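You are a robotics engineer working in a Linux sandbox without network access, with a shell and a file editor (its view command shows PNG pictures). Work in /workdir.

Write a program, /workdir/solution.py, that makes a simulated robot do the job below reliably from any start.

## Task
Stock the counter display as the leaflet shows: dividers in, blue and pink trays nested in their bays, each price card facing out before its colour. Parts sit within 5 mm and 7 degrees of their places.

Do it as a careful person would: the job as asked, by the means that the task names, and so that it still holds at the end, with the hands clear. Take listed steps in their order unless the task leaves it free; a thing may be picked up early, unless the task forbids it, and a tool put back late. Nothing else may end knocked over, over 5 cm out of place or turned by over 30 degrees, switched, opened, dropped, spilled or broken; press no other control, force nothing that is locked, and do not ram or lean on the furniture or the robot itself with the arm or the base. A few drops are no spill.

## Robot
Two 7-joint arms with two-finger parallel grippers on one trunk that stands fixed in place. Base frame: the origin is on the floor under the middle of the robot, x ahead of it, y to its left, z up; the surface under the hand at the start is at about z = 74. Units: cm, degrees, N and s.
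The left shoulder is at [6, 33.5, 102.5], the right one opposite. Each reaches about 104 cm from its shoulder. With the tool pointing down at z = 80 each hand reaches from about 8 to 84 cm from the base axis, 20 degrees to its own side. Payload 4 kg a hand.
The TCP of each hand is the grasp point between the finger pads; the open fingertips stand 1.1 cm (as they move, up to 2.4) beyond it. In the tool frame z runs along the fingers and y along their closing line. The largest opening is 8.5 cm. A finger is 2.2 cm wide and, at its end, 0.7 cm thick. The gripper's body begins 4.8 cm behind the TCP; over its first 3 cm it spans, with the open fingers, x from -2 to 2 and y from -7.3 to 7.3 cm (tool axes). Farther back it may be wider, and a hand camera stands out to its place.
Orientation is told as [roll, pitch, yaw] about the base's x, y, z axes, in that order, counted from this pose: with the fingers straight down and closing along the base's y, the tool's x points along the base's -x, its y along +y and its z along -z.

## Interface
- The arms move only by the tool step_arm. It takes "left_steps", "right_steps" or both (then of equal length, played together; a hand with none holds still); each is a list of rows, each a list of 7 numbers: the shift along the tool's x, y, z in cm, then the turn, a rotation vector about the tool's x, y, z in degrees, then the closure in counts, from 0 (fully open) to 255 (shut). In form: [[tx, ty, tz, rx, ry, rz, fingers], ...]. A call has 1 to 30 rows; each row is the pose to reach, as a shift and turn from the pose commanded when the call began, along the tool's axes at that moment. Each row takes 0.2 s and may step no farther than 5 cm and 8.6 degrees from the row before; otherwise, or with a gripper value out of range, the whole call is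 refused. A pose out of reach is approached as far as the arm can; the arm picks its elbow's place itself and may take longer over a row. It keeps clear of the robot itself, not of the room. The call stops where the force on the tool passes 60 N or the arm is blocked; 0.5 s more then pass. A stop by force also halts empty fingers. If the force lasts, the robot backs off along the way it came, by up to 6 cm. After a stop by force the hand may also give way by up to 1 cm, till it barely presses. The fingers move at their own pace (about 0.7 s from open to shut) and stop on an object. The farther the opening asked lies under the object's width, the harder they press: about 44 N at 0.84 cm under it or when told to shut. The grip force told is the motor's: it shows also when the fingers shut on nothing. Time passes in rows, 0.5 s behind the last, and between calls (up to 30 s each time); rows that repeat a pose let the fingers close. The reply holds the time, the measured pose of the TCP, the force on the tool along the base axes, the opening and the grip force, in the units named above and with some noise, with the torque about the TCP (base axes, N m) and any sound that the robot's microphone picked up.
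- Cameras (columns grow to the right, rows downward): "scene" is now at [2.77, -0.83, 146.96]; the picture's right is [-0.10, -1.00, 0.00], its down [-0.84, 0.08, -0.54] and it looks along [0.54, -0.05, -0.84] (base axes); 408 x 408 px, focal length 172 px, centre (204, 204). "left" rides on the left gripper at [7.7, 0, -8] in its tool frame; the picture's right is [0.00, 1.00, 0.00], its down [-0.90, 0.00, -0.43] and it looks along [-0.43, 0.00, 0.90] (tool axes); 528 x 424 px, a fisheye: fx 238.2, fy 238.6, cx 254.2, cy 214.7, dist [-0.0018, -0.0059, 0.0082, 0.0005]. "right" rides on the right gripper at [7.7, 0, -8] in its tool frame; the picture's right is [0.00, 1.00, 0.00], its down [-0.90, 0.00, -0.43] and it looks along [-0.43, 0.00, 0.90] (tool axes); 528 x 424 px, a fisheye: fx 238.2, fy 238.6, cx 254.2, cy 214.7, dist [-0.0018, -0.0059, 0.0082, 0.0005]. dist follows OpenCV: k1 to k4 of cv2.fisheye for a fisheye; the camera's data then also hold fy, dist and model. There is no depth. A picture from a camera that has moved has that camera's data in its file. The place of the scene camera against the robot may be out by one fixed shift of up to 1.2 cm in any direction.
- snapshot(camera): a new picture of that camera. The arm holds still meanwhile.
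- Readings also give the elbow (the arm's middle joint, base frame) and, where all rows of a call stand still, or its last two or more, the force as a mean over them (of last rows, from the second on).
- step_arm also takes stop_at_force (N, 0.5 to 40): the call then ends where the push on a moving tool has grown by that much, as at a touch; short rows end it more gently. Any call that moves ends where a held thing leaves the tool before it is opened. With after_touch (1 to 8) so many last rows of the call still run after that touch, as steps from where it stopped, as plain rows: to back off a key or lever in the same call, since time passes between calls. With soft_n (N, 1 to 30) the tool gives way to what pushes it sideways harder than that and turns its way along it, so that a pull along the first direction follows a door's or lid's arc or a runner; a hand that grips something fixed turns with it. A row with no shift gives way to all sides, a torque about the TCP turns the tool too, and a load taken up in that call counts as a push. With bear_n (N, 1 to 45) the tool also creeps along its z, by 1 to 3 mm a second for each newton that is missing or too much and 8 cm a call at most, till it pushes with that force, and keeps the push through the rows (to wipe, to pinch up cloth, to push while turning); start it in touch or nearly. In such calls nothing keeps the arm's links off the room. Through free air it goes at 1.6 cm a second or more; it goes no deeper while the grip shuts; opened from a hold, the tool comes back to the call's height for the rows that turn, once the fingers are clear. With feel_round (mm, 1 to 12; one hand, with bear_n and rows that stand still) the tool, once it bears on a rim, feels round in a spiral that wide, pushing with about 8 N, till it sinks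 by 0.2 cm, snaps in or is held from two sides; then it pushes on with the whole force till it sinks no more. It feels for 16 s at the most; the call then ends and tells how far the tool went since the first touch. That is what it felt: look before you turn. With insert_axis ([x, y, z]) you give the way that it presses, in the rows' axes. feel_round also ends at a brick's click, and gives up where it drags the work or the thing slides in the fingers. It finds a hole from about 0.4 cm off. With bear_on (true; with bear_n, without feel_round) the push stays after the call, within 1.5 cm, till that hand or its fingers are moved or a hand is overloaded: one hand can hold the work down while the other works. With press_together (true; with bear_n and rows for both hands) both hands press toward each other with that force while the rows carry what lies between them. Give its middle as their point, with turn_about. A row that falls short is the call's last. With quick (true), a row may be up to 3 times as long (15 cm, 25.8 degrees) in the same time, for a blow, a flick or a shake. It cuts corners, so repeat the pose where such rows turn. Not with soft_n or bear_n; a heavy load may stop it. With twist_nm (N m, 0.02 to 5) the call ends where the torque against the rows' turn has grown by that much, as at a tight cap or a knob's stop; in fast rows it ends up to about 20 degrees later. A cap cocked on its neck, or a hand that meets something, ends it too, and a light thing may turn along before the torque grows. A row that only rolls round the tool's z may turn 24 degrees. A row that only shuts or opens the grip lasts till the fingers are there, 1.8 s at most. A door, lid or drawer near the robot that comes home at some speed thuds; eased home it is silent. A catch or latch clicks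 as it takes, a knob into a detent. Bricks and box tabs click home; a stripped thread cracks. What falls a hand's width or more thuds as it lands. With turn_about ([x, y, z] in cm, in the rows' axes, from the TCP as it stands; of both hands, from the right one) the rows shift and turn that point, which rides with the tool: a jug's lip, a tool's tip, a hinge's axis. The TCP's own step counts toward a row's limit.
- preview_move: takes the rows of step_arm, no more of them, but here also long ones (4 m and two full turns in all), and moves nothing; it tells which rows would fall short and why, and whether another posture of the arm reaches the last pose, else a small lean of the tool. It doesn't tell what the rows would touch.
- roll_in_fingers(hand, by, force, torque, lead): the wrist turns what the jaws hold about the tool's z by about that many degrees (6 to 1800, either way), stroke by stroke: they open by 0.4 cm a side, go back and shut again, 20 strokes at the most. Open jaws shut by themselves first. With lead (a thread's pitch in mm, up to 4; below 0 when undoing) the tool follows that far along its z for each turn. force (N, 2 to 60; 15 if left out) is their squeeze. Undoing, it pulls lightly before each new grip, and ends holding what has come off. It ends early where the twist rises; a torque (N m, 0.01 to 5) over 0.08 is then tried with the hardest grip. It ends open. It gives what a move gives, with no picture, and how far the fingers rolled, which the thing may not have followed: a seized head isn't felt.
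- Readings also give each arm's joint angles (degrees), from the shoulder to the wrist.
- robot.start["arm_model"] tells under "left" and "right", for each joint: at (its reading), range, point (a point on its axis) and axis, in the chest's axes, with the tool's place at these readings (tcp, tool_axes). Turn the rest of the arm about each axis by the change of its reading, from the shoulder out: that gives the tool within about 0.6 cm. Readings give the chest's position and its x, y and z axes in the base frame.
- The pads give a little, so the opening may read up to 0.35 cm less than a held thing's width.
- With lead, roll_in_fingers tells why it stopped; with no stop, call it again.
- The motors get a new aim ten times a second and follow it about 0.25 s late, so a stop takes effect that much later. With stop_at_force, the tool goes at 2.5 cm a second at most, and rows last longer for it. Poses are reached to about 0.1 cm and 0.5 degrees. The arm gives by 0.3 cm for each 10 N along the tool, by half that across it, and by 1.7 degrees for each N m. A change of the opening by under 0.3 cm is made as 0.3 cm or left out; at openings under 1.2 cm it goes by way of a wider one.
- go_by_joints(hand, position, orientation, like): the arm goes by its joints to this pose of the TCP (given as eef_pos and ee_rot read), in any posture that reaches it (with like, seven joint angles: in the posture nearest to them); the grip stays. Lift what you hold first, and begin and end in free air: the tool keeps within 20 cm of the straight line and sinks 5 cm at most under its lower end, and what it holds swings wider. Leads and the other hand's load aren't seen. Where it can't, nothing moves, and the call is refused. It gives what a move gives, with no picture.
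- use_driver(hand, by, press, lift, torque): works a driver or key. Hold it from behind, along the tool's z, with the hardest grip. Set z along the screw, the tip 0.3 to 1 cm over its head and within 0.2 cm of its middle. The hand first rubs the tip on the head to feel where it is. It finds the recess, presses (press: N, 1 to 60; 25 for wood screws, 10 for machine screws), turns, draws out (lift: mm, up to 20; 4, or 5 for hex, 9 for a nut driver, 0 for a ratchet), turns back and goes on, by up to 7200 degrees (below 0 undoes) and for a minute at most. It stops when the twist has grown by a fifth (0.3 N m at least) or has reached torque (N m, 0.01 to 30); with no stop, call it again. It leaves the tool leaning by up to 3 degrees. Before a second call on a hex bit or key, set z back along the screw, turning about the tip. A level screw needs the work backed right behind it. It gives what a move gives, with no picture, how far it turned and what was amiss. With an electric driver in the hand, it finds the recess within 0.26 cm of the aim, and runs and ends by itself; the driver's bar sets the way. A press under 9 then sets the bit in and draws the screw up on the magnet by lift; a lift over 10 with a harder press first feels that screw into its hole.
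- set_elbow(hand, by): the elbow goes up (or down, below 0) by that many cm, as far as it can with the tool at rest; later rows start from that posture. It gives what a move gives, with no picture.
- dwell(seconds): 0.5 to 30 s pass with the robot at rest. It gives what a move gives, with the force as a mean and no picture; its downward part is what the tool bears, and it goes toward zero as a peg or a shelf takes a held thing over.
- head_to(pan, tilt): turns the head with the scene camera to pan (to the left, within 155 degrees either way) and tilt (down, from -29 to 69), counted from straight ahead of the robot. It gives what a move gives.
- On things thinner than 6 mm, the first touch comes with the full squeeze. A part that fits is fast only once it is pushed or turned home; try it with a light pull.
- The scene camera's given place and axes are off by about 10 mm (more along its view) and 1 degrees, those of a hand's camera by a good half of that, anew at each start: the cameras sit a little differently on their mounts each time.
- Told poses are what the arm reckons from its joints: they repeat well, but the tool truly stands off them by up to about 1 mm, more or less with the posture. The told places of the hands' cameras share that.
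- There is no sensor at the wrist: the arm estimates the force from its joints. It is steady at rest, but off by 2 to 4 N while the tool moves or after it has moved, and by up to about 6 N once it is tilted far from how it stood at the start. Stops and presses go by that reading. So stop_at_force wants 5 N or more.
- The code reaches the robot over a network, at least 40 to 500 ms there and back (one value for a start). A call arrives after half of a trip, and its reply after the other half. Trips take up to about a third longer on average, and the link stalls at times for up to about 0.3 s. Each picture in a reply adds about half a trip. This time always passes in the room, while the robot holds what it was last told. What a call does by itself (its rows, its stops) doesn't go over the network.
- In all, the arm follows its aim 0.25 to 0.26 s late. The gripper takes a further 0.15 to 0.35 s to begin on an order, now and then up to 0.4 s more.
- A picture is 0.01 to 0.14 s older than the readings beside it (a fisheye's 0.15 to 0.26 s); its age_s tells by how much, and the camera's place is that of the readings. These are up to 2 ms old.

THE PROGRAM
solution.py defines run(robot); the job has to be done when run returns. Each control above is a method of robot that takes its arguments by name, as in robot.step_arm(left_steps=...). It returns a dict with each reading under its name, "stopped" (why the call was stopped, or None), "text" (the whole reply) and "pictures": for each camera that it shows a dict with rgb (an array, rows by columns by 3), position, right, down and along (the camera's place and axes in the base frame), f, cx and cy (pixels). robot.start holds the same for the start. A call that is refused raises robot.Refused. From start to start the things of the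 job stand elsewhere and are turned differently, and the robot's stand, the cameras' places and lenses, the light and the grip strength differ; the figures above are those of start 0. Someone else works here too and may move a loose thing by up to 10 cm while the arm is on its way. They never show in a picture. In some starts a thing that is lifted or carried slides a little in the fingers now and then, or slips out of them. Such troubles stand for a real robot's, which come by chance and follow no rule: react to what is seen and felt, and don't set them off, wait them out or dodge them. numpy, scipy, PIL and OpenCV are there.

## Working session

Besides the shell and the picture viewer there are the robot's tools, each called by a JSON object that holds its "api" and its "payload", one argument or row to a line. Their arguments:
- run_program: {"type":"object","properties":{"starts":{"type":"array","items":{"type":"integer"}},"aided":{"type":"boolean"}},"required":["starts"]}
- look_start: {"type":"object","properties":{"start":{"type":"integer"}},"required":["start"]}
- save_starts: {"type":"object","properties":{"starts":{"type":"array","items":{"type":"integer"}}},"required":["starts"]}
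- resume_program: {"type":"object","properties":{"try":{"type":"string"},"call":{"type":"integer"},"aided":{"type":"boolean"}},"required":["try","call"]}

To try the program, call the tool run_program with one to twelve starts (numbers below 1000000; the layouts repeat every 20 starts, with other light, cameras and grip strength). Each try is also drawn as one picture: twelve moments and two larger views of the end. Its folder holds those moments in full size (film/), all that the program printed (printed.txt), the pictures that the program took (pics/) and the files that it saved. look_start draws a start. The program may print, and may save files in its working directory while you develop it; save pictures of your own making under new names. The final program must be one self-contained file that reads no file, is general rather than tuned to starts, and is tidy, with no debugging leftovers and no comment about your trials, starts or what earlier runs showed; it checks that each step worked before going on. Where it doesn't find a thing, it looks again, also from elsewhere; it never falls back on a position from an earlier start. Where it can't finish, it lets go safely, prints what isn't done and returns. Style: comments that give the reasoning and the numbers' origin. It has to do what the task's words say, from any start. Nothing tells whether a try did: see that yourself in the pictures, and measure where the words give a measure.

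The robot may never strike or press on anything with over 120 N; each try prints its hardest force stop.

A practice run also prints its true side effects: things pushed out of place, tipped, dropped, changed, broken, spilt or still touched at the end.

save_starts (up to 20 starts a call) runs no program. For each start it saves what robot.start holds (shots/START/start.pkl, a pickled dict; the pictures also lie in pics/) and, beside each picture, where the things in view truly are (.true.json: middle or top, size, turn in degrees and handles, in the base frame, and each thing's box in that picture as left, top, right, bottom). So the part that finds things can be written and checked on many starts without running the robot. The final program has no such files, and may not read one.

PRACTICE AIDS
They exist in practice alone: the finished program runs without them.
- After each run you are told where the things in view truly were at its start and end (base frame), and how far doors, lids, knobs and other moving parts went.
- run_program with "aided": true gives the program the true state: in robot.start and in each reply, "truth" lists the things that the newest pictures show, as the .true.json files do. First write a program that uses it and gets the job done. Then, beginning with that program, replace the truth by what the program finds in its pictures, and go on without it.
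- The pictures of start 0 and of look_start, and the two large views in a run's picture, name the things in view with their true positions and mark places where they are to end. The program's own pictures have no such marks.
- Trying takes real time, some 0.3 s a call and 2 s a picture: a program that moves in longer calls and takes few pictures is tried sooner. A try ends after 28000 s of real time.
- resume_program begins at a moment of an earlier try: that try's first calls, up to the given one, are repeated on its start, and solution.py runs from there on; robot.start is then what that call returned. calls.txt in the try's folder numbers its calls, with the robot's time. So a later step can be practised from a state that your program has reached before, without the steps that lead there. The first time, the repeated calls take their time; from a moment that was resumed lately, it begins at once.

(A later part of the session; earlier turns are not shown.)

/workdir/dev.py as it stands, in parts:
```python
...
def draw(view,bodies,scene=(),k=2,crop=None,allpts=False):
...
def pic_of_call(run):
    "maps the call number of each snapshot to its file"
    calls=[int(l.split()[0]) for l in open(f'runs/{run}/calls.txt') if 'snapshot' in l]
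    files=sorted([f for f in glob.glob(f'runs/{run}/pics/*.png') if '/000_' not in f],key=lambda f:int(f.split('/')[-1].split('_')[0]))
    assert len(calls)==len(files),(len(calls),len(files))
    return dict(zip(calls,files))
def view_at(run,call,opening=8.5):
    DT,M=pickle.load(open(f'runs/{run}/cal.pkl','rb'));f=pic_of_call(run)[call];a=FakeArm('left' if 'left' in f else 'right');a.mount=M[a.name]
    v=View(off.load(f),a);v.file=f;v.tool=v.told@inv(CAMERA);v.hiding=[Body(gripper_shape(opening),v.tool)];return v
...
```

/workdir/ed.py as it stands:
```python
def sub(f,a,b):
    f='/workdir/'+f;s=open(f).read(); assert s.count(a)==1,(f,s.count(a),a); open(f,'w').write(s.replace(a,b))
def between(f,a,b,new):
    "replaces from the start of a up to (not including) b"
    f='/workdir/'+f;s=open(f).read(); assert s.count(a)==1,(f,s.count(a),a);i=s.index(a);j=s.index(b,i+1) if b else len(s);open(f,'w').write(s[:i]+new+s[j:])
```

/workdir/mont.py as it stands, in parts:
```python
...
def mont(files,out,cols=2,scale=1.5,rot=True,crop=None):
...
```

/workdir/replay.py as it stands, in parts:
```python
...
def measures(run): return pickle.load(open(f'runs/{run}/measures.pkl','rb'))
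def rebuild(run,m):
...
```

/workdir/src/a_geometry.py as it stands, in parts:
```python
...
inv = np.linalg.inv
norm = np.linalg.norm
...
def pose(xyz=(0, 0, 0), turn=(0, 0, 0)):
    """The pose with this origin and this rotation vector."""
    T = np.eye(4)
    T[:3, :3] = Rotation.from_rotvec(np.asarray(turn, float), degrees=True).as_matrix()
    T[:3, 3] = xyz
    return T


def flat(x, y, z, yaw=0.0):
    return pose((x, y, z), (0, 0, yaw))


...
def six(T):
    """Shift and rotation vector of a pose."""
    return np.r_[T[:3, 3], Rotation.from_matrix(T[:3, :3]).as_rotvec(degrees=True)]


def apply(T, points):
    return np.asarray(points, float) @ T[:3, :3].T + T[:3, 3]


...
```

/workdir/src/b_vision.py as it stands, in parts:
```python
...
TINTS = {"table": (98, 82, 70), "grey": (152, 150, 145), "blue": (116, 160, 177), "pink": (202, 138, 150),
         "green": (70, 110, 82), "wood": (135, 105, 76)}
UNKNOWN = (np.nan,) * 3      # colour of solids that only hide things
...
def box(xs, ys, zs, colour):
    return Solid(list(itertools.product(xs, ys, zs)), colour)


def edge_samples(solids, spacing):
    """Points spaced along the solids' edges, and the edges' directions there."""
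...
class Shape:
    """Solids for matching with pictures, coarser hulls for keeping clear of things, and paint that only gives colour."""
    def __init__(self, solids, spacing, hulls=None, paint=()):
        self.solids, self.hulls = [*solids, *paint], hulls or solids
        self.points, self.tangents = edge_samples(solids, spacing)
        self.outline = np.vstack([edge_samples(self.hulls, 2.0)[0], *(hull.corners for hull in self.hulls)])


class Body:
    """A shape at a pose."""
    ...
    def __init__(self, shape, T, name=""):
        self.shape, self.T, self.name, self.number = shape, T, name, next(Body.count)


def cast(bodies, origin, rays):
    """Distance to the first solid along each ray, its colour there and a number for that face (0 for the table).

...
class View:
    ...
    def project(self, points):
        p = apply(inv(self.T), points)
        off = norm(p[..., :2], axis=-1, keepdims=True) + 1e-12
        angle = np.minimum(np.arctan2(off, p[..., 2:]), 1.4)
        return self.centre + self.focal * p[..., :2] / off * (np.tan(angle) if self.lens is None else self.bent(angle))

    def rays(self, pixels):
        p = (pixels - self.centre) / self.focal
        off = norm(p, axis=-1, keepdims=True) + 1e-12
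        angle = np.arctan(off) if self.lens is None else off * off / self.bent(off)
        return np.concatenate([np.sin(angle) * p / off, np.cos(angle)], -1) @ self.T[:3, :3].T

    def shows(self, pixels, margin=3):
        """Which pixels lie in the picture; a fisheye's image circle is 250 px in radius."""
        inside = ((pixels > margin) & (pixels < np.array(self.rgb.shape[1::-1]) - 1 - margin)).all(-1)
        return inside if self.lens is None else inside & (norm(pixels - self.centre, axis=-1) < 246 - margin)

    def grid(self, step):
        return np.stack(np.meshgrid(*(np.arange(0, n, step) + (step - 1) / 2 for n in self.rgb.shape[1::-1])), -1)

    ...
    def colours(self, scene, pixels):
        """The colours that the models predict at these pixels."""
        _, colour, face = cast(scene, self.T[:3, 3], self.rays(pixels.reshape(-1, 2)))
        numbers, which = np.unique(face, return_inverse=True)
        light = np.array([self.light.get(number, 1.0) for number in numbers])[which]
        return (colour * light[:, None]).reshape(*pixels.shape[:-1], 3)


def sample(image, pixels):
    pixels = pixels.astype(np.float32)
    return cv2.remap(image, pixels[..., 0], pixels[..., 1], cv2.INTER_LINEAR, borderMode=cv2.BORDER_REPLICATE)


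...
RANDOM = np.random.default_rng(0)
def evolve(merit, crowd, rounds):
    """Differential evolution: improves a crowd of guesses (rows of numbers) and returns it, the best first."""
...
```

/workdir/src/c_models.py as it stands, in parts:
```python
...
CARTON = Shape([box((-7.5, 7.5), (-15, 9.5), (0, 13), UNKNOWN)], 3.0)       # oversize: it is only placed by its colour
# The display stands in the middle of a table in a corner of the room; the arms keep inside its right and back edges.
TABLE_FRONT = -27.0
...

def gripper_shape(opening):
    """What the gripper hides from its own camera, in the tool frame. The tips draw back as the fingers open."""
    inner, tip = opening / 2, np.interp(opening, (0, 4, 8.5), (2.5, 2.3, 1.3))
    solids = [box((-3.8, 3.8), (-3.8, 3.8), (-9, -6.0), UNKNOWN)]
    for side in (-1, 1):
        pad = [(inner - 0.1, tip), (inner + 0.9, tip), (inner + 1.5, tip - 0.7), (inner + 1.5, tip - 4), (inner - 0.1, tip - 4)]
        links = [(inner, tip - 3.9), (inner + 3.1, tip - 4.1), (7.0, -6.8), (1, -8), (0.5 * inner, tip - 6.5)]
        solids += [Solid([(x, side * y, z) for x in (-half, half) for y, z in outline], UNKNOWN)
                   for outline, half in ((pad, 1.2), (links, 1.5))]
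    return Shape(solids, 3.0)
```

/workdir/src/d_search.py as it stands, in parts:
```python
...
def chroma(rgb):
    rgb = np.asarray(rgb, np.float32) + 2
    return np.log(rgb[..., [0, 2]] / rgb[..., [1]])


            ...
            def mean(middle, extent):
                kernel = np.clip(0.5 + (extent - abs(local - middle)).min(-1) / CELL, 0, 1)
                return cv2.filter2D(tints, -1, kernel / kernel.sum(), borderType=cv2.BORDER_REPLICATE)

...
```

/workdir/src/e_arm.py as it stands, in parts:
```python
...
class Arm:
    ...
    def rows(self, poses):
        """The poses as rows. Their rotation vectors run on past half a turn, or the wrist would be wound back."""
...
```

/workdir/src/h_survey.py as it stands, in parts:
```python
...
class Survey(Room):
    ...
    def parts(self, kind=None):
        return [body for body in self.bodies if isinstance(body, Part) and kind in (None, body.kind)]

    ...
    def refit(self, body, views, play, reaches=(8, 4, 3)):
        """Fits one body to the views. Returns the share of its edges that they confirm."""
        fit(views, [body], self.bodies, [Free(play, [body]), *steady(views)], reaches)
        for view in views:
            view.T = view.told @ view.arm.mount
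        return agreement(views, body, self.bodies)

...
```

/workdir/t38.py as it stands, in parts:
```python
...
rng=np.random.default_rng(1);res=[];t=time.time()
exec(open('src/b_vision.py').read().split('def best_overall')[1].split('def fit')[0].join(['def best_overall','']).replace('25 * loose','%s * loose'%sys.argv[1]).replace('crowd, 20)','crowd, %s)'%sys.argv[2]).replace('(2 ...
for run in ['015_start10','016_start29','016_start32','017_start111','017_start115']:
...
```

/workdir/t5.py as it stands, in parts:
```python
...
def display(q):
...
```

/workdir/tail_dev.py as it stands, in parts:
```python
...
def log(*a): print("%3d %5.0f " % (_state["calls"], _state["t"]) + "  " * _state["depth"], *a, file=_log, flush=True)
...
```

View /workdir/v/a.png

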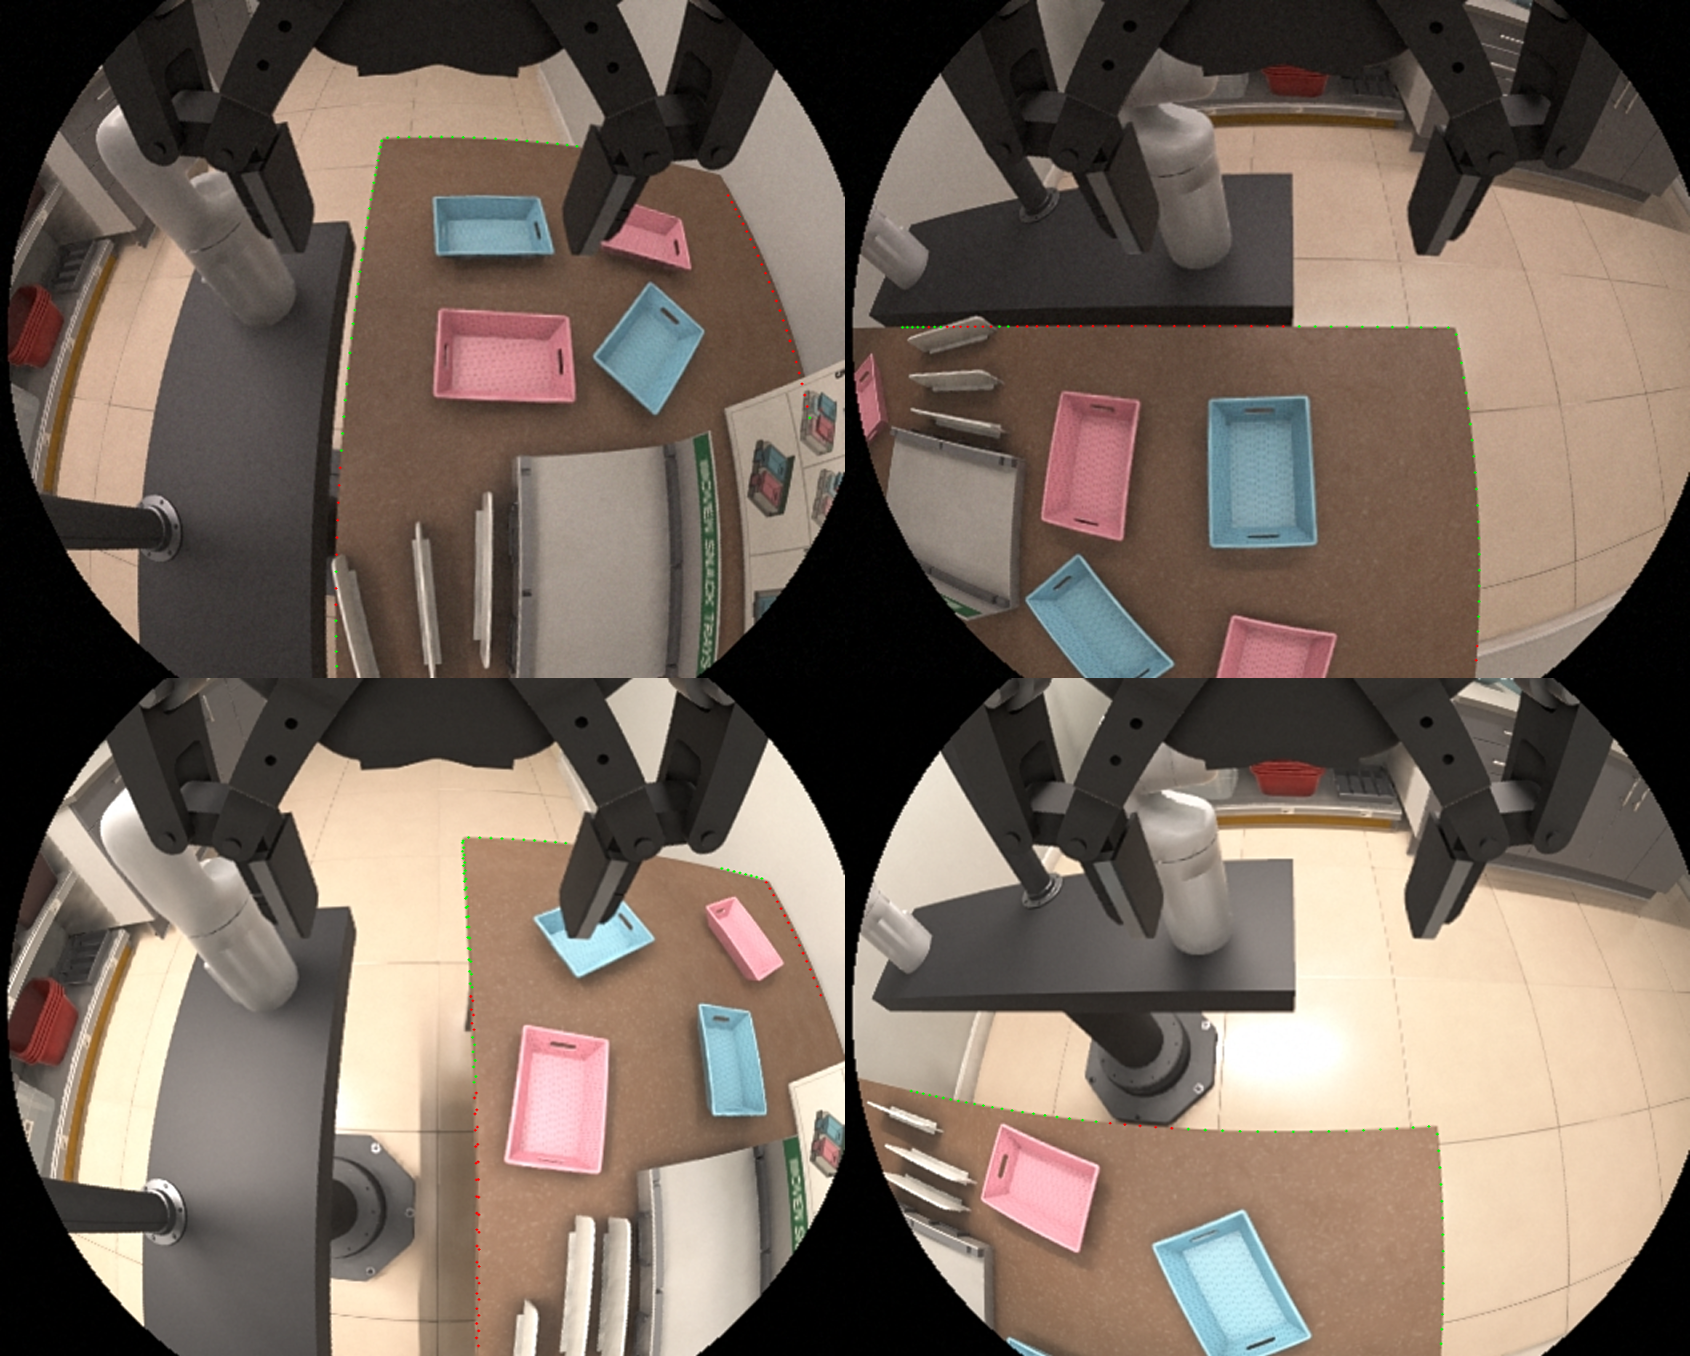

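```bash
cd /workdir; cp -r src old/src_017; python3 - <<'E'
from ed import *
# ---- models
between('src/c_models.py','# The display stands in the middle','def gripper_shape','''# The table stands in a corner of the room. Its origin, and that of the walls, is its free corner at the front left.
TOP = Shape([box((0, 70), (-140, 0), (-2.5, 0), TINTS["table"])], 2.0, [box((0, 70), (-140, 0), (-74, 0), UNKNOWN)],
            paint=[box((-200, 70), (-140, 200), (-75, -74), (190, 165, 145))])      # the floor
WALLS = Shape([box((-60, 90), (-170, -138), (0, 99), UNKNOWN), box((72, 90), (-170, 30), (0, 99), UNKNOWN)], 50.0)
STAND = Shape([box((-10, 15.5), (-45.5, 45.5), (70, 74), (60, 60, 65))], 50.0)      # the plate that bears the arms


''')
sub('src/b_vision.py','''        self.outline = np.vstack([edge_samples(self.hulls, 2.0)[0], *(hull.corners for hull in self.hulls)])
''','''        self.outline = np.vstack([edge_samples(self.hulls, 2.0)[0], *(hull.corners for hull in self.hulls)])
        self.middle = (self.outline.min(0) + self.outline.max(0)) / 2
''')
sub('src/b_vision.py','''        self.shape, self.T, self.name, self.number = shape, T, name, next(Body.count)
''','''        self.shape, self.T, self.name, self.number = shape, T, name, next(Body.count)

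    def middle(self):
        return apply(self.T, self.shape.middle)
''')
# ---- search
open('src/d_search.py','a').write('''

def hue(rgb):
    """A colour as three numbers. Brightness counts little, since lamps and shadows change it."""
    return np.concatenate([chroma(rgb), 0.15 * np.log(rgb.sum(-1, keepdims=True) + 6)], -1)


def strangeness(view, shape, scene):
    """Two maps at half size: how much more a pixel looks like the shape than like the scene, and the scene's depth."""
    pixels, scene = view.grid(2), [*scene, *view.hiding]
    depth = cast(scene, view.T[:3, 3], view.rays(pixels.reshape(-1, 2)))[0].reshape(pixels.shape[:2])
    known, seen = hue(view.colours(scene, pixels)), hue(sample(cv2.blur(view.rgb, (2, 2)), pixels))
    usable = view.shows(pixels) & np.isfinite(known).all(-1) & (depth < 80)
    seen -= np.median((seen - known)[usable], axis=0)
    own = np.min([norm(seen - hue(solid.colour), axis=-1) for solid in shape.solids], axis=0)
    gain = np.where(usable, np.tanh((norm(seen - known, axis=-1) - own) / 0.06), 0)
    return gain.astype(np.float32), np.minimum(depth, 999).astype(np.float32)


def tumbled(views, shape, scene, point):
    """The pose, in any attitude and within 16 cm of a point on the table, that covers most of what the scene lacks."""
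    maps = [strangeness(view, shape, scene) for view in views]
    sizes = np.array([ConvexHull(solid.corners).area for solid in shape.solids])
    inside = [RANDOM.dirichlet([0.3] * len(solid.corners)) @ solid.corners - shape.middle
              for solid in RANDOM.choice(shape.solids, 150, p=sizes / sizes.sum())]

    def cover(points):
        gains = []
        for view, (gain, depth) in zip(views, maps):
            pixels = (view.project(points) - 0.5) / 2
            hidden = norm(points - view.T[:3, 3], axis=-1) > sample(depth, pixels) + 0.3
            gains.append(np.where(hidden, -0.1, sample(gain, pixels)))
        return np.mean(gains, axis=0)

    def merit(rows):
        turns = Rotation.from_rotvec(rows[:, 3:], degrees=True).as_matrix()
        return cover(inside @ turns.transpose(0, 2, 1) + rows[:, None, :3]).mean(1)

    cloud = point + RANDOM.uniform((-16, -16, 0), (16, 16, 8), (200, 200, 3))
    weight = cover(cloud).ravel().clip(0.01) ** 4
    middles = RANDOM.choice(cloud.reshape(-1, 3), 200, p=weight / weight.sum())
    best = evolve(merit, np.hstack([middles, RANDOM.uniform(-130, 130, (200, 3))]), 100)[0]
    return pose(best[:3], best[3:]) @ pose(-shape.middle)
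''')
E
cat > t43.py <<'E'
from replay import *
def scene(run,call,drop):
    m=[m for m in measures(run) if m['call']<=call][-1];job,_,_=rebuild(run,m)
    job.bodies=[b for b in job.bodies if b.name!='walls'];c=job.display.T@flat(-29,70,0)
    job.bodies+=[Body(TOP,c,'table'),Body(WALLS,c,'walls'),Body(STAND,np.eye(4),'stand')]
    part=min([p for p in job.parts() if p.name==drop[0]],key=lambda p:norm(p.T[:2,3]-drop[1]));job.bodies.remove(part)
    return job,part
ims=[]
for run,call,name,pt in (('016_start29',466,'pink card',(54.3,-32)),('017_start108',204,'pink tray',(35.5,-29.5)),('017_start111',322,'pink tray',(38.7,14.5)),('017_start108',419,'blue card',(54.5,-41.1)),('017_start115',229,'blue tray',(64.5,17.2))):
    job,part=scene(run,call,(name,pt));calls=[c for c in pic_of_call(run) if c>call][:3];V=[view_at(run,c) for c in calls]
    for k in range(3):
        t=time.time();part.T=tumbled(V,part.shape,job.bodies,np.array([*pt,74]));a=part.middle();t=time.time()-t;T0=part.T
        s=job.refit(part,V,(.5,.5,.5,5,5,5),(12,6,3));print(run,a,'->',part.middle(),six(inv(T0)@part.T)[3:].round(),'up',part.T[2,:3].round(2),'%.2f %.1fs'%(s,t))
    g=strangeness(V[0],part.shape,job.bodies)[0];ims+=[cv2.resize(draw(V[0],[part],job.bodies,k=1),None,fx=.75,fy=.75),cv2.resize(cv2.cvtColor((127+127*g).astype('u1'),cv2.COLOR_GRAY2BGR),None,fx=1.5,fy=1.5)]
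mont(ims,'v/a.png',cols=4,scale=1,rot=True)
E
python3 t43.py
```

```text
016_start29 [ 55.322 -34.388  75.56 ] -> [ 55.252 -34.049  74.646] [12. -6. 11.] up [0.7  0.05 0.71] 0.52 2.0s
016_start29 [ 55.142 -34.341  74.497] -> [ 55.055 -34.392  74.076] [-1. 12.  3.] up [-1.    0.01  0.02] 1.00 2.2s
016_start29 [ 55.007 -34.534  74.09 ] -> [ 55.067 -34.407  74.101] [-2.  8. -1.] up [ 1.   -0.01 -0.02] 1.00 2.1s
017_start108 [ 37.103 -27.792  78.717] -> [ 37.076 -27.823  79.251] [-0. -2. -0.] up [ 0.    0.02 -1.  ] 0.80 3.0s
017_start108 [ 37.114 -27.793  78.306] -> [ 37.093 -27.824  79.244] [5. 1. 0.] up [-0.   -0.02 -1.  ] 0.80 2.2s
017_start108 [ 37.014 -27.795  78.689] -> [ 37.086 -27.827  79.231] [-1.  0.  1.] up [ 0.   -0.02 -1.  ] 0.80 1.9s
017_start111 [40.832 13.451 78.592] -> [40.711 13.429 79.166] [-3.  3.  0.] up [ 0.01 -0.03 -1.  ] 0.79 2.0s
017_start111 [40.629 13.495 78.603] -> [40.717 13.452 79.154] [-2. -0. -1.] up [ 0.01 -0.02 -1.  ] 0.79 2.0s
017_start111 [40.688 13.53  78.754] -> [40.712 13.45  79.239] [-1.  1.  0.] up [ 0.01 -0.01 -1.  ] 0.79 1.9s
017_start108 [ 54.399 -41.201  77.75 ] -> [ 54.378 -41.163  77.184] [-5.  1. -0.] up [0.09 0.01 1.  ] 0.97 1.8s
017_start108 [ 54.413 -41.179  77.914] -> [ 54.439 -41.153  77.113] [-2.  1.  0.] up [0.13 0.   0.99] 0.91 2.1s
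017_start108 [ 54.413 -41.15   77.6  ] -> [ 54.394 -41.169  77.132] [ 0. -1. -1.] up [ 0.1  -0.   -0.99] 0.96 1.8s
017_start115 [62.457 22.427 77.488] -> [62.472 22.314 78.364] [ 8. -0.  2.] up [ 0.    0.15 -0.99] 0.59 2.2s
017_start115 [62.06  22.589 77.736] -> [62.301 22.369 78.314] [12. -4.  2.] up [ 0.    0.17 -0.99] 0.57 1.9s
017_start115 [62.206 22.277 77.72 ] -> [62.412 22.181 79.005] [ 9. -2. -2.] up [ 0.    0.04 -1.  ] 0.64 2.0s
```

View /workdir/v/a.png

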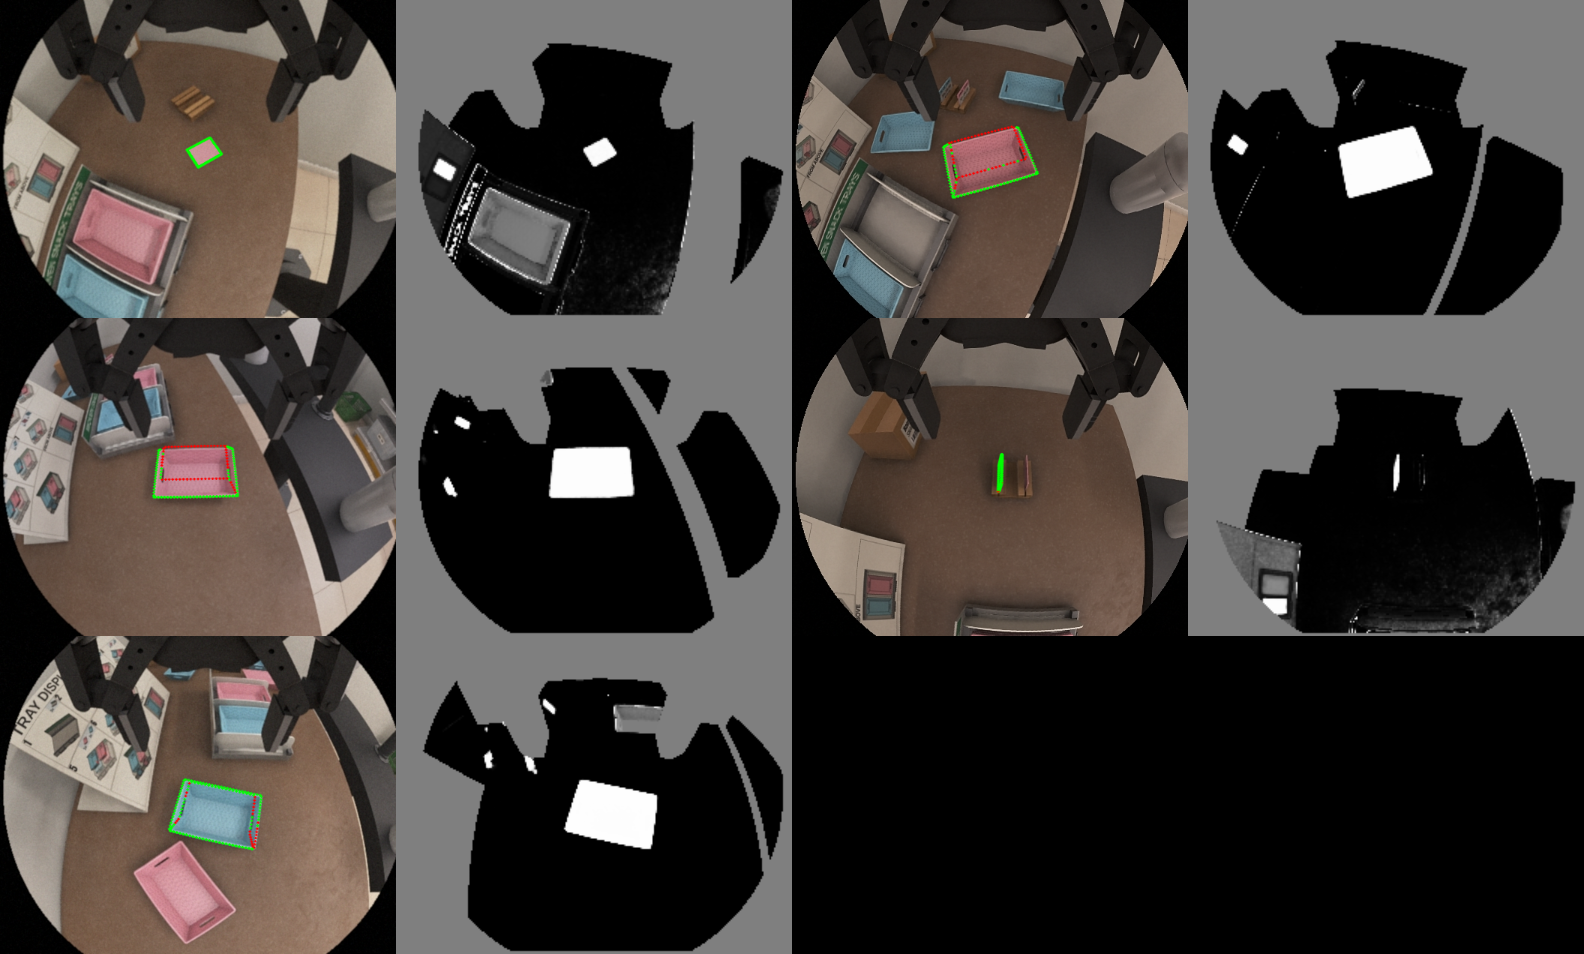

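```bash
cd /workdir && wc -l src/*.py && cat src/a_geometry.py src/b_vision.py
```

```text
   64 src/a_geometry.py
  305 src/b_vision.py
   83 src/c_models.py
  117 src/d_search.py
  211 src/e_arm.py
  117 src/f_room.py
   88 src/g_parts.py
  206 src/h_survey.py
  132 src/i_plan.py
  234 src/j_job.py
   20 src/z_run.py
 1577 total
import itertools

import cv2
import numpy as np
from numpy.lib.stride_tricks import sliding_window_view
from scipy.ndimage import gaussian_filter1d, maximum_filter, minimum_filter
from scipy.spatial import ConvexHull
from scipy.spatial.transform import Rotation
from scipy.stats import qmc

inv = np.linalg.inv
norm = np.linalg.norm


# ---------------------------------------------------------------- poses (4 x 4 matrices; cm and degrees)

def pose(xyz=(0, 0, 0), turn=(0, 0, 0)):
    """The pose with this origin and this rotation vector."""
    T = np.eye(4)
    T[:3, :3] = Rotation.from_rotvec(np.asarray(turn, float), degrees=True).as_matrix()
    T[:3, 3] = xyz
    return T


def flat(x, y, z, yaw=0.0):
    return pose((x, y, z), (0, 0, yaw))


def shifted(T, by):
    """T moved along the base's axes."""
    return pose(by) @ T


def raised(T, height):
    return shifted(T, (0, 0, height))


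def six(T):
    """Shift and rotation vector of a pose."""
    return np.r_[T[:3, 3], Rotation.from_matrix(T[:3, :3]).as_rotvec(degrees=True)]


def apply(T, points):
    return np.asarray(points, float) @ T[:3, :3].T + T[:3, 3]


def carried(poses, points):
    """The points at each of the poses (poses x points x 3)."""
    return np.einsum("nij,mj->nmi", poses[:, :3, :3], points) + poses[:, None, :3, 3]


def heading(T):
    return np.degrees(np.arctan2(T[1, 0], T[0, 0]))


def wrap(angle, period=360.0):
    return (angle + period / 2) % period - period / 2


def unit(v):
    return v / (norm(v, axis=-1, keepdims=True) + 1e-12)


DOWN = np.diag([-1.0, 1.0, -1.0, 1.0])      # the tool's axes at orientation [0, 0, 0]


# ---------------------------------------------------------------- models and their fit to pictures

# Colours of level faces in the pictures, averaged over different lights.
TINTS = {"table": (98, 82, 70), "grey": (152, 150, 145), "blue": (116, 160, 177), "pink": (202, 138, 150),
         "green": (70, 110, 82), "wood": (135, 105, 76)}
UNKNOWN = (np.nan,) * 3      # colour of solids that only hide things


class Solid:
    """A convex, evenly coloured piece of a model."""

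    def __init__(self, corners, colour):
        self.corners, self.colour = np.array(corners, float), np.array(colour, float)
        planes = ConvexHull(self.corners).equations
        self.planes = planes[np.unique(planes.round(5) + 0.0, axis=0, return_index=True)[1]]
        self.centre = self.corners.mean(0)
        self.radius = norm(self.corners - self.centre, axis=1).max()

    def edges(self):
        on = abs(self.corners @ self.planes[:, :3].T + self.planes[:, 3]) < 1e-4
        return [self.corners[[i, j]] for i, j in itertools.combinations(range(len(on)), 2) if (on[i] & on[j]).sum() > 1]


def box(xs, ys, zs, colour):
    return Solid(list(itertools.product(xs, ys, zs)), colour)


def edge_samples(solids, spacing):
    """Points spaced along the solids' edges, and the edges' directions there."""
    samples = {}
    for a, b in (edge for solid in solids for edge in solid.edges()):
        count = int(norm(b - a) / spacing + 0.5)
        for k in range(count):
            point = a + (b - a) * (k + 0.5) / count
            samples[tuple(point.round(2))] = (point, unit(b - a))
    return np.array(list(samples.values())).transpose(1, 0, 2)


class Shape:
    """Solids for matching with pictures, coarser hulls for keeping clear of things, and paint that only gives colour."""

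    def __init__(self, solids, spacing, hulls=None, paint=()):
        self.solids, self.hulls = [*solids, *paint], hulls or solids
        self.points, self.tangents = edge_samples(solids, spacing)
        self.outline = np.vstack([edge_samples(self.hulls, 2.0)[0], *(hull.corners for hull in self.hulls)])
        self.middle = (self.outline.min(0) + self.outline.max(0)) / 2


class Body:
    """A shape at a pose."""
    count = itertools.count(1)

    def __init__(self, shape, T, name=""):
        self.shape, self.T, self.name, self.number = shape, T, name, next(Body.count)

    def middle(self):
        return apply(self.T, self.shape.middle)


def cast(bodies, origin, rays):
    """Distance to the first solid along each ray, its colour there and a number for that face (0 for the table).

    Upright faces get about 60 % of the light.
    """
    depth, face = np.full(len(rays), np.inf), np.zeros(len(rays), int)
    colour = np.full((len(rays), 3), TINTS["table"], float)
    for body in bodies:
        start, local = apply(inv(body.T), origin), rays @ body.T[:3, :3]
        for number, solid in enumerate(body.shape.solids):
            to = solid.centre - start
            ahead = local @ to
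            near = np.flatnonzero((to @ to - ahead ** 2 < solid.radius ** 2) & (ahead > -solid.radius))
            if not len(near):
                continue
            slope = local[near] @ solid.planes[:, :3].T + 1e-12
            t = -(solid.planes[:, :3] @ start + solid.planes[:, 3]) / slope
            entering = np.where(slope < 0, t, -np.inf)
            enter = entering.max(1)
            hit = (enter < np.where(slope > 0, t, np.inf).min(1)) & (enter > 0) & (enter < depth[near])
            up, plane = solid.planes[:, :3] @ body.T[2, :3], entering[hit].argmax(1)
            depth[near[hit]], face[near[hit]] = enter[hit], (body.number * 100 + number) * 100 + plane
            colour[near[hit]] = np.outer(0.6 + 0.4 * up[plane], solid.colour)
    return depth, colour, face


class View:
    """A picture with its camera. `hiding` holds the bodies of the robot that are in its way."""

    def __init__(self, picture, arm=None):
        self.rgb = picture["rgb"].astype(np.float32)
        self.focal = np.array([picture["f"], picture.get("fy", picture["f"])])
        self.centre = np.array([picture["cx"], picture["cy"]])
        self.lens = picture.get("dist")
        self.told = pose(picture["position"])
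        axes = np.array([picture["right"], picture["down"], picture["along"]]).T
        self.told[:3, :3] = Rotation.from_matrix(axes).as_matrix()
        self.arm, self.hiding, self.tints, self.light = arm, [], None, {}
        self.T = self.told @ arm.mount if arm else self.told

    def bent(self, angle):
        return angle * np.polyval([*self.lens[::-1], 1], angle ** 2)

    def project(self, points):
        p = apply(inv(self.T), points)
        off = norm(p[..., :2], axis=-1, keepdims=True) + 1e-12
        angle = np.minimum(np.arctan2(off, p[..., 2:]), 1.4)
        return self.centre + self.focal * p[..., :2] / off * (np.tan(angle) if self.lens is None else self.bent(angle))

    def rays(self, pixels):
        p = (pixels - self.centre) / self.focal
        off = norm(p, axis=-1, keepdims=True) + 1e-12
        angle = np.arctan(off) if self.lens is None else off * off / self.bent(off)
        return np.concatenate([np.sin(angle) * p / off, np.cos(angle)], -1) @ self.T[:3, :3].T

    def shows(self, pixels, margin=3):
        """Which pixels lie in the picture; a fisheye's image circle is 250 px in radius."""
        inside = ((pixels > margin) & (pixels < np.array(self.rgb.shape[1::-1]) - 1 - margin)).all(-1)
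        return inside if self.lens is None else inside & (norm(pixels - self.centre, axis=-1) < 246 - margin)

    def grid(self, step):
        return np.stack(np.meshgrid(*(np.arange(0, n, step) + (step - 1) / 2 for n in self.rgb.shape[1::-1])), -1)

    def learn_light(self, bodies, scene, margin=0.0):
        """Notes how bright the larger faces round the bodies are: upright ones vary by a factor of two with the lamps.

        Only pixels that lie `margin` px inside a face count, since the models may still be that far off.
        """
        outline = self.project(np.vstack([apply(body.T, body.shape.outline) for body in bodies]))
        low, high = np.clip([outline.min(0) - 15, outline.max(0) + 15], [0, 0], self.rgb.shape[1::-1])
        step = max(3.0, np.sqrt(np.prod(high - low) / 4000))
        pixels = np.stack(np.meshgrid(*(np.arange(a, b + 1, step) for a, b in zip(low, high))), -1)
        _, colour, face = cast([*scene, *self.hiding], self.T[:3, 3], self.rays(pixels.reshape(-1, 2)))
        face, size = face.reshape(pixels.shape[:2]), 1 + 2 * round(max(margin, 0) / step)
        ratio = sample(self.rgb, pixels).sum(-1) / colour.sum(1).reshape(face.shape)
        usable = self.shows(pixels) & np.isfinite(ratio)
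        inner = usable & (minimum_filter(face, size) == maximum_filter(face, size))
        self.light = {number: np.clip(np.median(ratio[inner & (face == number)]) / np.median(ratio[usable]), 0.5, 1.6)
                      for number, count in zip(*np.unique(face[inner], return_counts=True)) if count > 5}

    def colours(self, scene, pixels):
        """The colours that the models predict at these pixels."""
        _, colour, face = cast(scene, self.T[:3, 3], self.rays(pixels.reshape(-1, 2)))
        numbers, which = np.unique(face, return_inverse=True)
        light = np.array([self.light.get(number, 1.0) for number in numbers])[which]
        return (colour * light[:, None]).reshape(*pixels.shape[:-1], 3)


def sample(image, pixels):
    pixels = pixels.astype(np.float32)
    return cv2.remap(image, pixels[..., 0], pixels[..., 1], cv2.INTER_LINEAR, borderMode=cv2.BORDER_REPLICATE)


class Matches:
    """For each edge point of a body that a view should show: how well the picture fits at each shift across the edge.

    The colours across the edge are predicted by casting rays at the models, so close parallel edges (a plate is
    3 px thick) are matched as one pattern. Slopes of colour are compared, which makes the light's level irrelevant.
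    """

    def __init__(self, view, body, scene, reach):
        self.view, self.body = view, body
        scene, eye = [body, *(other for other in scene if other is not body), *view.hiding], view.T[:3, 3]
        points, tangents = apply(body.T, body.shape.points), body.shape.tangents @ body.T[:3, :3].T
        pixels = view.project(points)
        along = (view.project(points + 0.01 * tangents) - pixels) / 0.01
        distance = norm(points - eye, axis=1)
        keep = view.shows(pixels, 6) & (norm(along, axis=1) * distance > 0.3 * view.focal[0])
        keep[keep] = cast(scene, eye, unit(points[keep] - eye))[0] > distance[keep] - 0.05
        self.index = np.flatnonzero(keep)
        points, pixels, along = points[keep], pixels[keep], unit(along[keep])
        across = along[:, ::-1] * [1, -1]

        pitch = 0.5 if reach <= 5 else 1.0                          # px between the samples of a profile
        offsets = (np.arange(-11, 11) + 0.5) * pitch
        model = view.colours(scene, pixels[:, None] + offsets[:, None] * across[:, None])
        keep = norm(np.diff(model, axis=1)[:, 10], axis=1) > 12     # an edge needs contrast, and known colours
        keep &= np.isfinite(model).all((1, 2))
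        self.index, self.points = self.index[keep], points[keep]
        pixels, along, across, model = pixels[keep], along[keep], across[keep], model[keep]

        extra = int(reach / pitch)
        self.shifts = np.arange(-extra, extra + 1) * pitch
        self.score = np.zeros((len(pixels), len(self.shifts)))
        self.gradient = np.stack([((view.project(self.points + 0.01 * axis) - pixels) * across).sum(1) / 0.01
                                  for axis in np.eye(3)], 1)        # px across the edge for each cm
        if not len(pixels):
            return
        offsets = (np.arange(-11 - extra, 11 + extra) + 0.5) * pitch
        line = pixels[:, None] + offsets[:, None] * across[:, None]
        seen = np.mean([sample(view.rgb, line + k * along[:, None]) for k in (-2, -1, 0, 1, 2)], axis=0)
        seen = gaussian_filter1d(np.diff(seen, axis=1), 1.0 if pitch < 1 else 1.5, axis=1)
        model = gaussian_filter1d(np.diff(model, axis=1), 2.0, axis=1, mode="constant")
        window = np.exp(-0.5 * (np.arange(-10, 11) / 4.5) ** 2)
        seen = sliding_window_view(seen, 21, axis=1)
        model_power = np.einsum("nwc,w->n", model ** 2, window)[:, None]
        seen_power = np.einsum("nscw,w->ns", seen ** 2, window)
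        floor = 0.02 * model_power + 4.0                            # keeps grain and faint texture from scoring
        self.score = np.einsum("nscw,nwc,w->ns", seen, model, window) / np.sqrt(model_power * (seen_power + floor))

    def nearest(self, expected, spread):
        """Shift and score of the best peak near the expected shifts."""
        left, middle, right = self.score[:, :-2], self.score[:, 1:-1], self.score[:, 2:]
        peak = (middle >= left) & (middle > right) & (middle > 0.5)
        shifts = self.shifts[1:-1] + (self.shifts[1] - self.shifts[0]) * np.where(
            peak, 0.5 * (right - left) / (2 * middle - left - right + 1e-9), 0)
        merit = peak * middle * np.exp(-0.5 * ((shifts - expected[:, None]) / spread) ** 2)
        best = np.arange(len(merit)), merit.argmax(1)
        return shifts[best], (peak * middle)[best]

    def agreeing(self):
        """Which of the edge points the picture shows where the model has them."""
        shift, score = self.nearest(np.zeros(len(self.score)), 1.5)
        return (abs(shift) < 1.2) & (score > 0.55)


class Free:
    """Six unknowns of a fit: bodies or views shift and turn together by them, in one frame or each in its own.

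    sigma (3 x cm, 3 x degrees) says how far that is likely to be.
    """

    def __init__(self, sigma, things, frame=None):
        self.sigma, self.things = np.array(sigma, float), things
        self.frames = [thing.T if frame is None else frame for thing in things]
        self.value = np.zeros(6)

    def slopes(self, matches):
        for thing, frame in zip(self.things, self.frames):
            if thing is matches.view or thing is matches.body:
                lever = np.cross(matches.points - frame[:3, 3], matches.gradient)
                slopes = np.hstack([matches.gradient @ frame[:3, :3], np.radians(lever @ frame[:3, :3])])
                return slopes if thing is matches.body else -slopes
        return np.zeros((len(matches.points), 6))

    def step(self, by):
        self.value = self.value + by
        for thing, frame in zip(self.things, self.frames):
            thing.T = frame @ pose(by[:3], by[3:]) @ inv(frame) @ thing.T


SPREAD = 2 * qmc.Halton(6, scramble=False).random(25)[1:] - 1       # evenly spread guesses for six unknowns
RANDOM = np.random.default_rng(0)


def evolve(merit, crowd, rounds):
    """Differential evolution: improves a crowd of guesses (rows of numbers) and returns it, the best first."""
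    merits, count = merit(crowd), len(crowd)
    for _ in range(rounds):
        leaders = crowd[RANDOM.choice(np.argsort(-merits)[:count // 5], count)]
        first, second = crowd[RANDOM.integers(count, size=(2, count))]
        trials = crowd + RANDOM.uniform(0.2, 0.9, (count, 1)) * (leaders - crowd + first - second)
        gains = merit(trials) - merits
        crowd, merits = np.where(gains[:, None] > 0, trials, crowd), merits + gains.clip(0)
    return crowd[np.argsort(-merits)]


def best_overall(matches, J, sigma, so_far):
    """The change of the unknowns that suits the most edge points, sought over their whole range.

    Going only to the nearest edges would catch on the wrong one of several parallel edges.
    """
    change, shifts, thin = np.zeros(len(sigma)), matches[0].shifts, 1 + len(J) // 1500
    scores, J = np.vstack([m.score for m in matches])[::thin].clip(0) ** 3, J[::thin]
    loose = norm(J * sigma, axis=0) > 0.5 * np.sqrt(len(J))         # the others move the edges by under half a pixel
    if not loose.any():
        return change
    crowd, slopes = 1.3 * RANDOM.normal(size=(25 * loose.sum(), loose.sum())), (J * sigma)[:, loose].T
    for blur in (2.5, 1.5, 0.8):
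        profiles = np.pad(gaussian_filter1d(scores, blur, axis=1) * np.hypot(blur, 1), ((0, 0), (1, 1)))

        def merit(guesses):
            at = np.clip(guesses @ slopes - shifts[0] + 1.5, 0, len(shifts) + 1).astype(int)
            return profiles[np.arange(len(J)), at].mean(1) - 0.003 * ((guesses + (so_far / sigma)[loose]) ** 2).sum(1)

        crowd = evolve(merit, crowd, 20)
    change[loose] = crowd[0] * sigma[loose]
    return change


def fit(views, bodies, scene, unknowns, reaches=(10, 4, 3)):
    """Moves the unknowns till the bodies' edges lie on those in the pictures; each round searches `reach` px."""
    sigma = np.concatenate([free.sigma for free in unknowns])
    scene = [*bodies, *(body for body in scene if body not in bodies)]
    for reach in reaches if views else ():
        for view in views:
            view.learn_light(bodies[:1], scene, 0.4 * (reach - 4))
        matches = [Matches(view, body, scene, reach) for view in views for body in bodies]
        slopes = [np.hstack([free.slopes(m) for free in unknowns]) for m in matches]
        J, so_far = np.vstack(slopes), np.concatenate([free.value for free in unknowns])
        change = best_overall(matches, J, sigma, so_far) if reach > 5 else np.zeros(len(sigma))
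        for spread in np.geomspace(min(reach, 4), min(reach, 4) / 4, 6):
            shift, score = np.hstack([m.nearest(s @ change, spread) for m, s in zip(matches, slopes)])
            weight = 2.0 * score ** 4 / (1 + (2 * (shift - J @ change) / spread) ** 2) ** 2 / max(1.0, spread) ** 2
            normal = J.T @ (weight[:, None] * J) + np.diag(sigma ** -2)
            change = np.linalg.solve(normal, J.T @ (weight * shift) - so_far / sigma ** 2)
        for free, by in zip(unknowns, change.reshape(-1, 6)):
            free.step(by)


def agreement(views, body, scene):
    """The share of the body's visible edge points that the pictures confirm."""
    found = [point for view in views for point in Matches(view, body, scene, 3).agreeing()]
    return sum(found) / max(len(found), 8)
```

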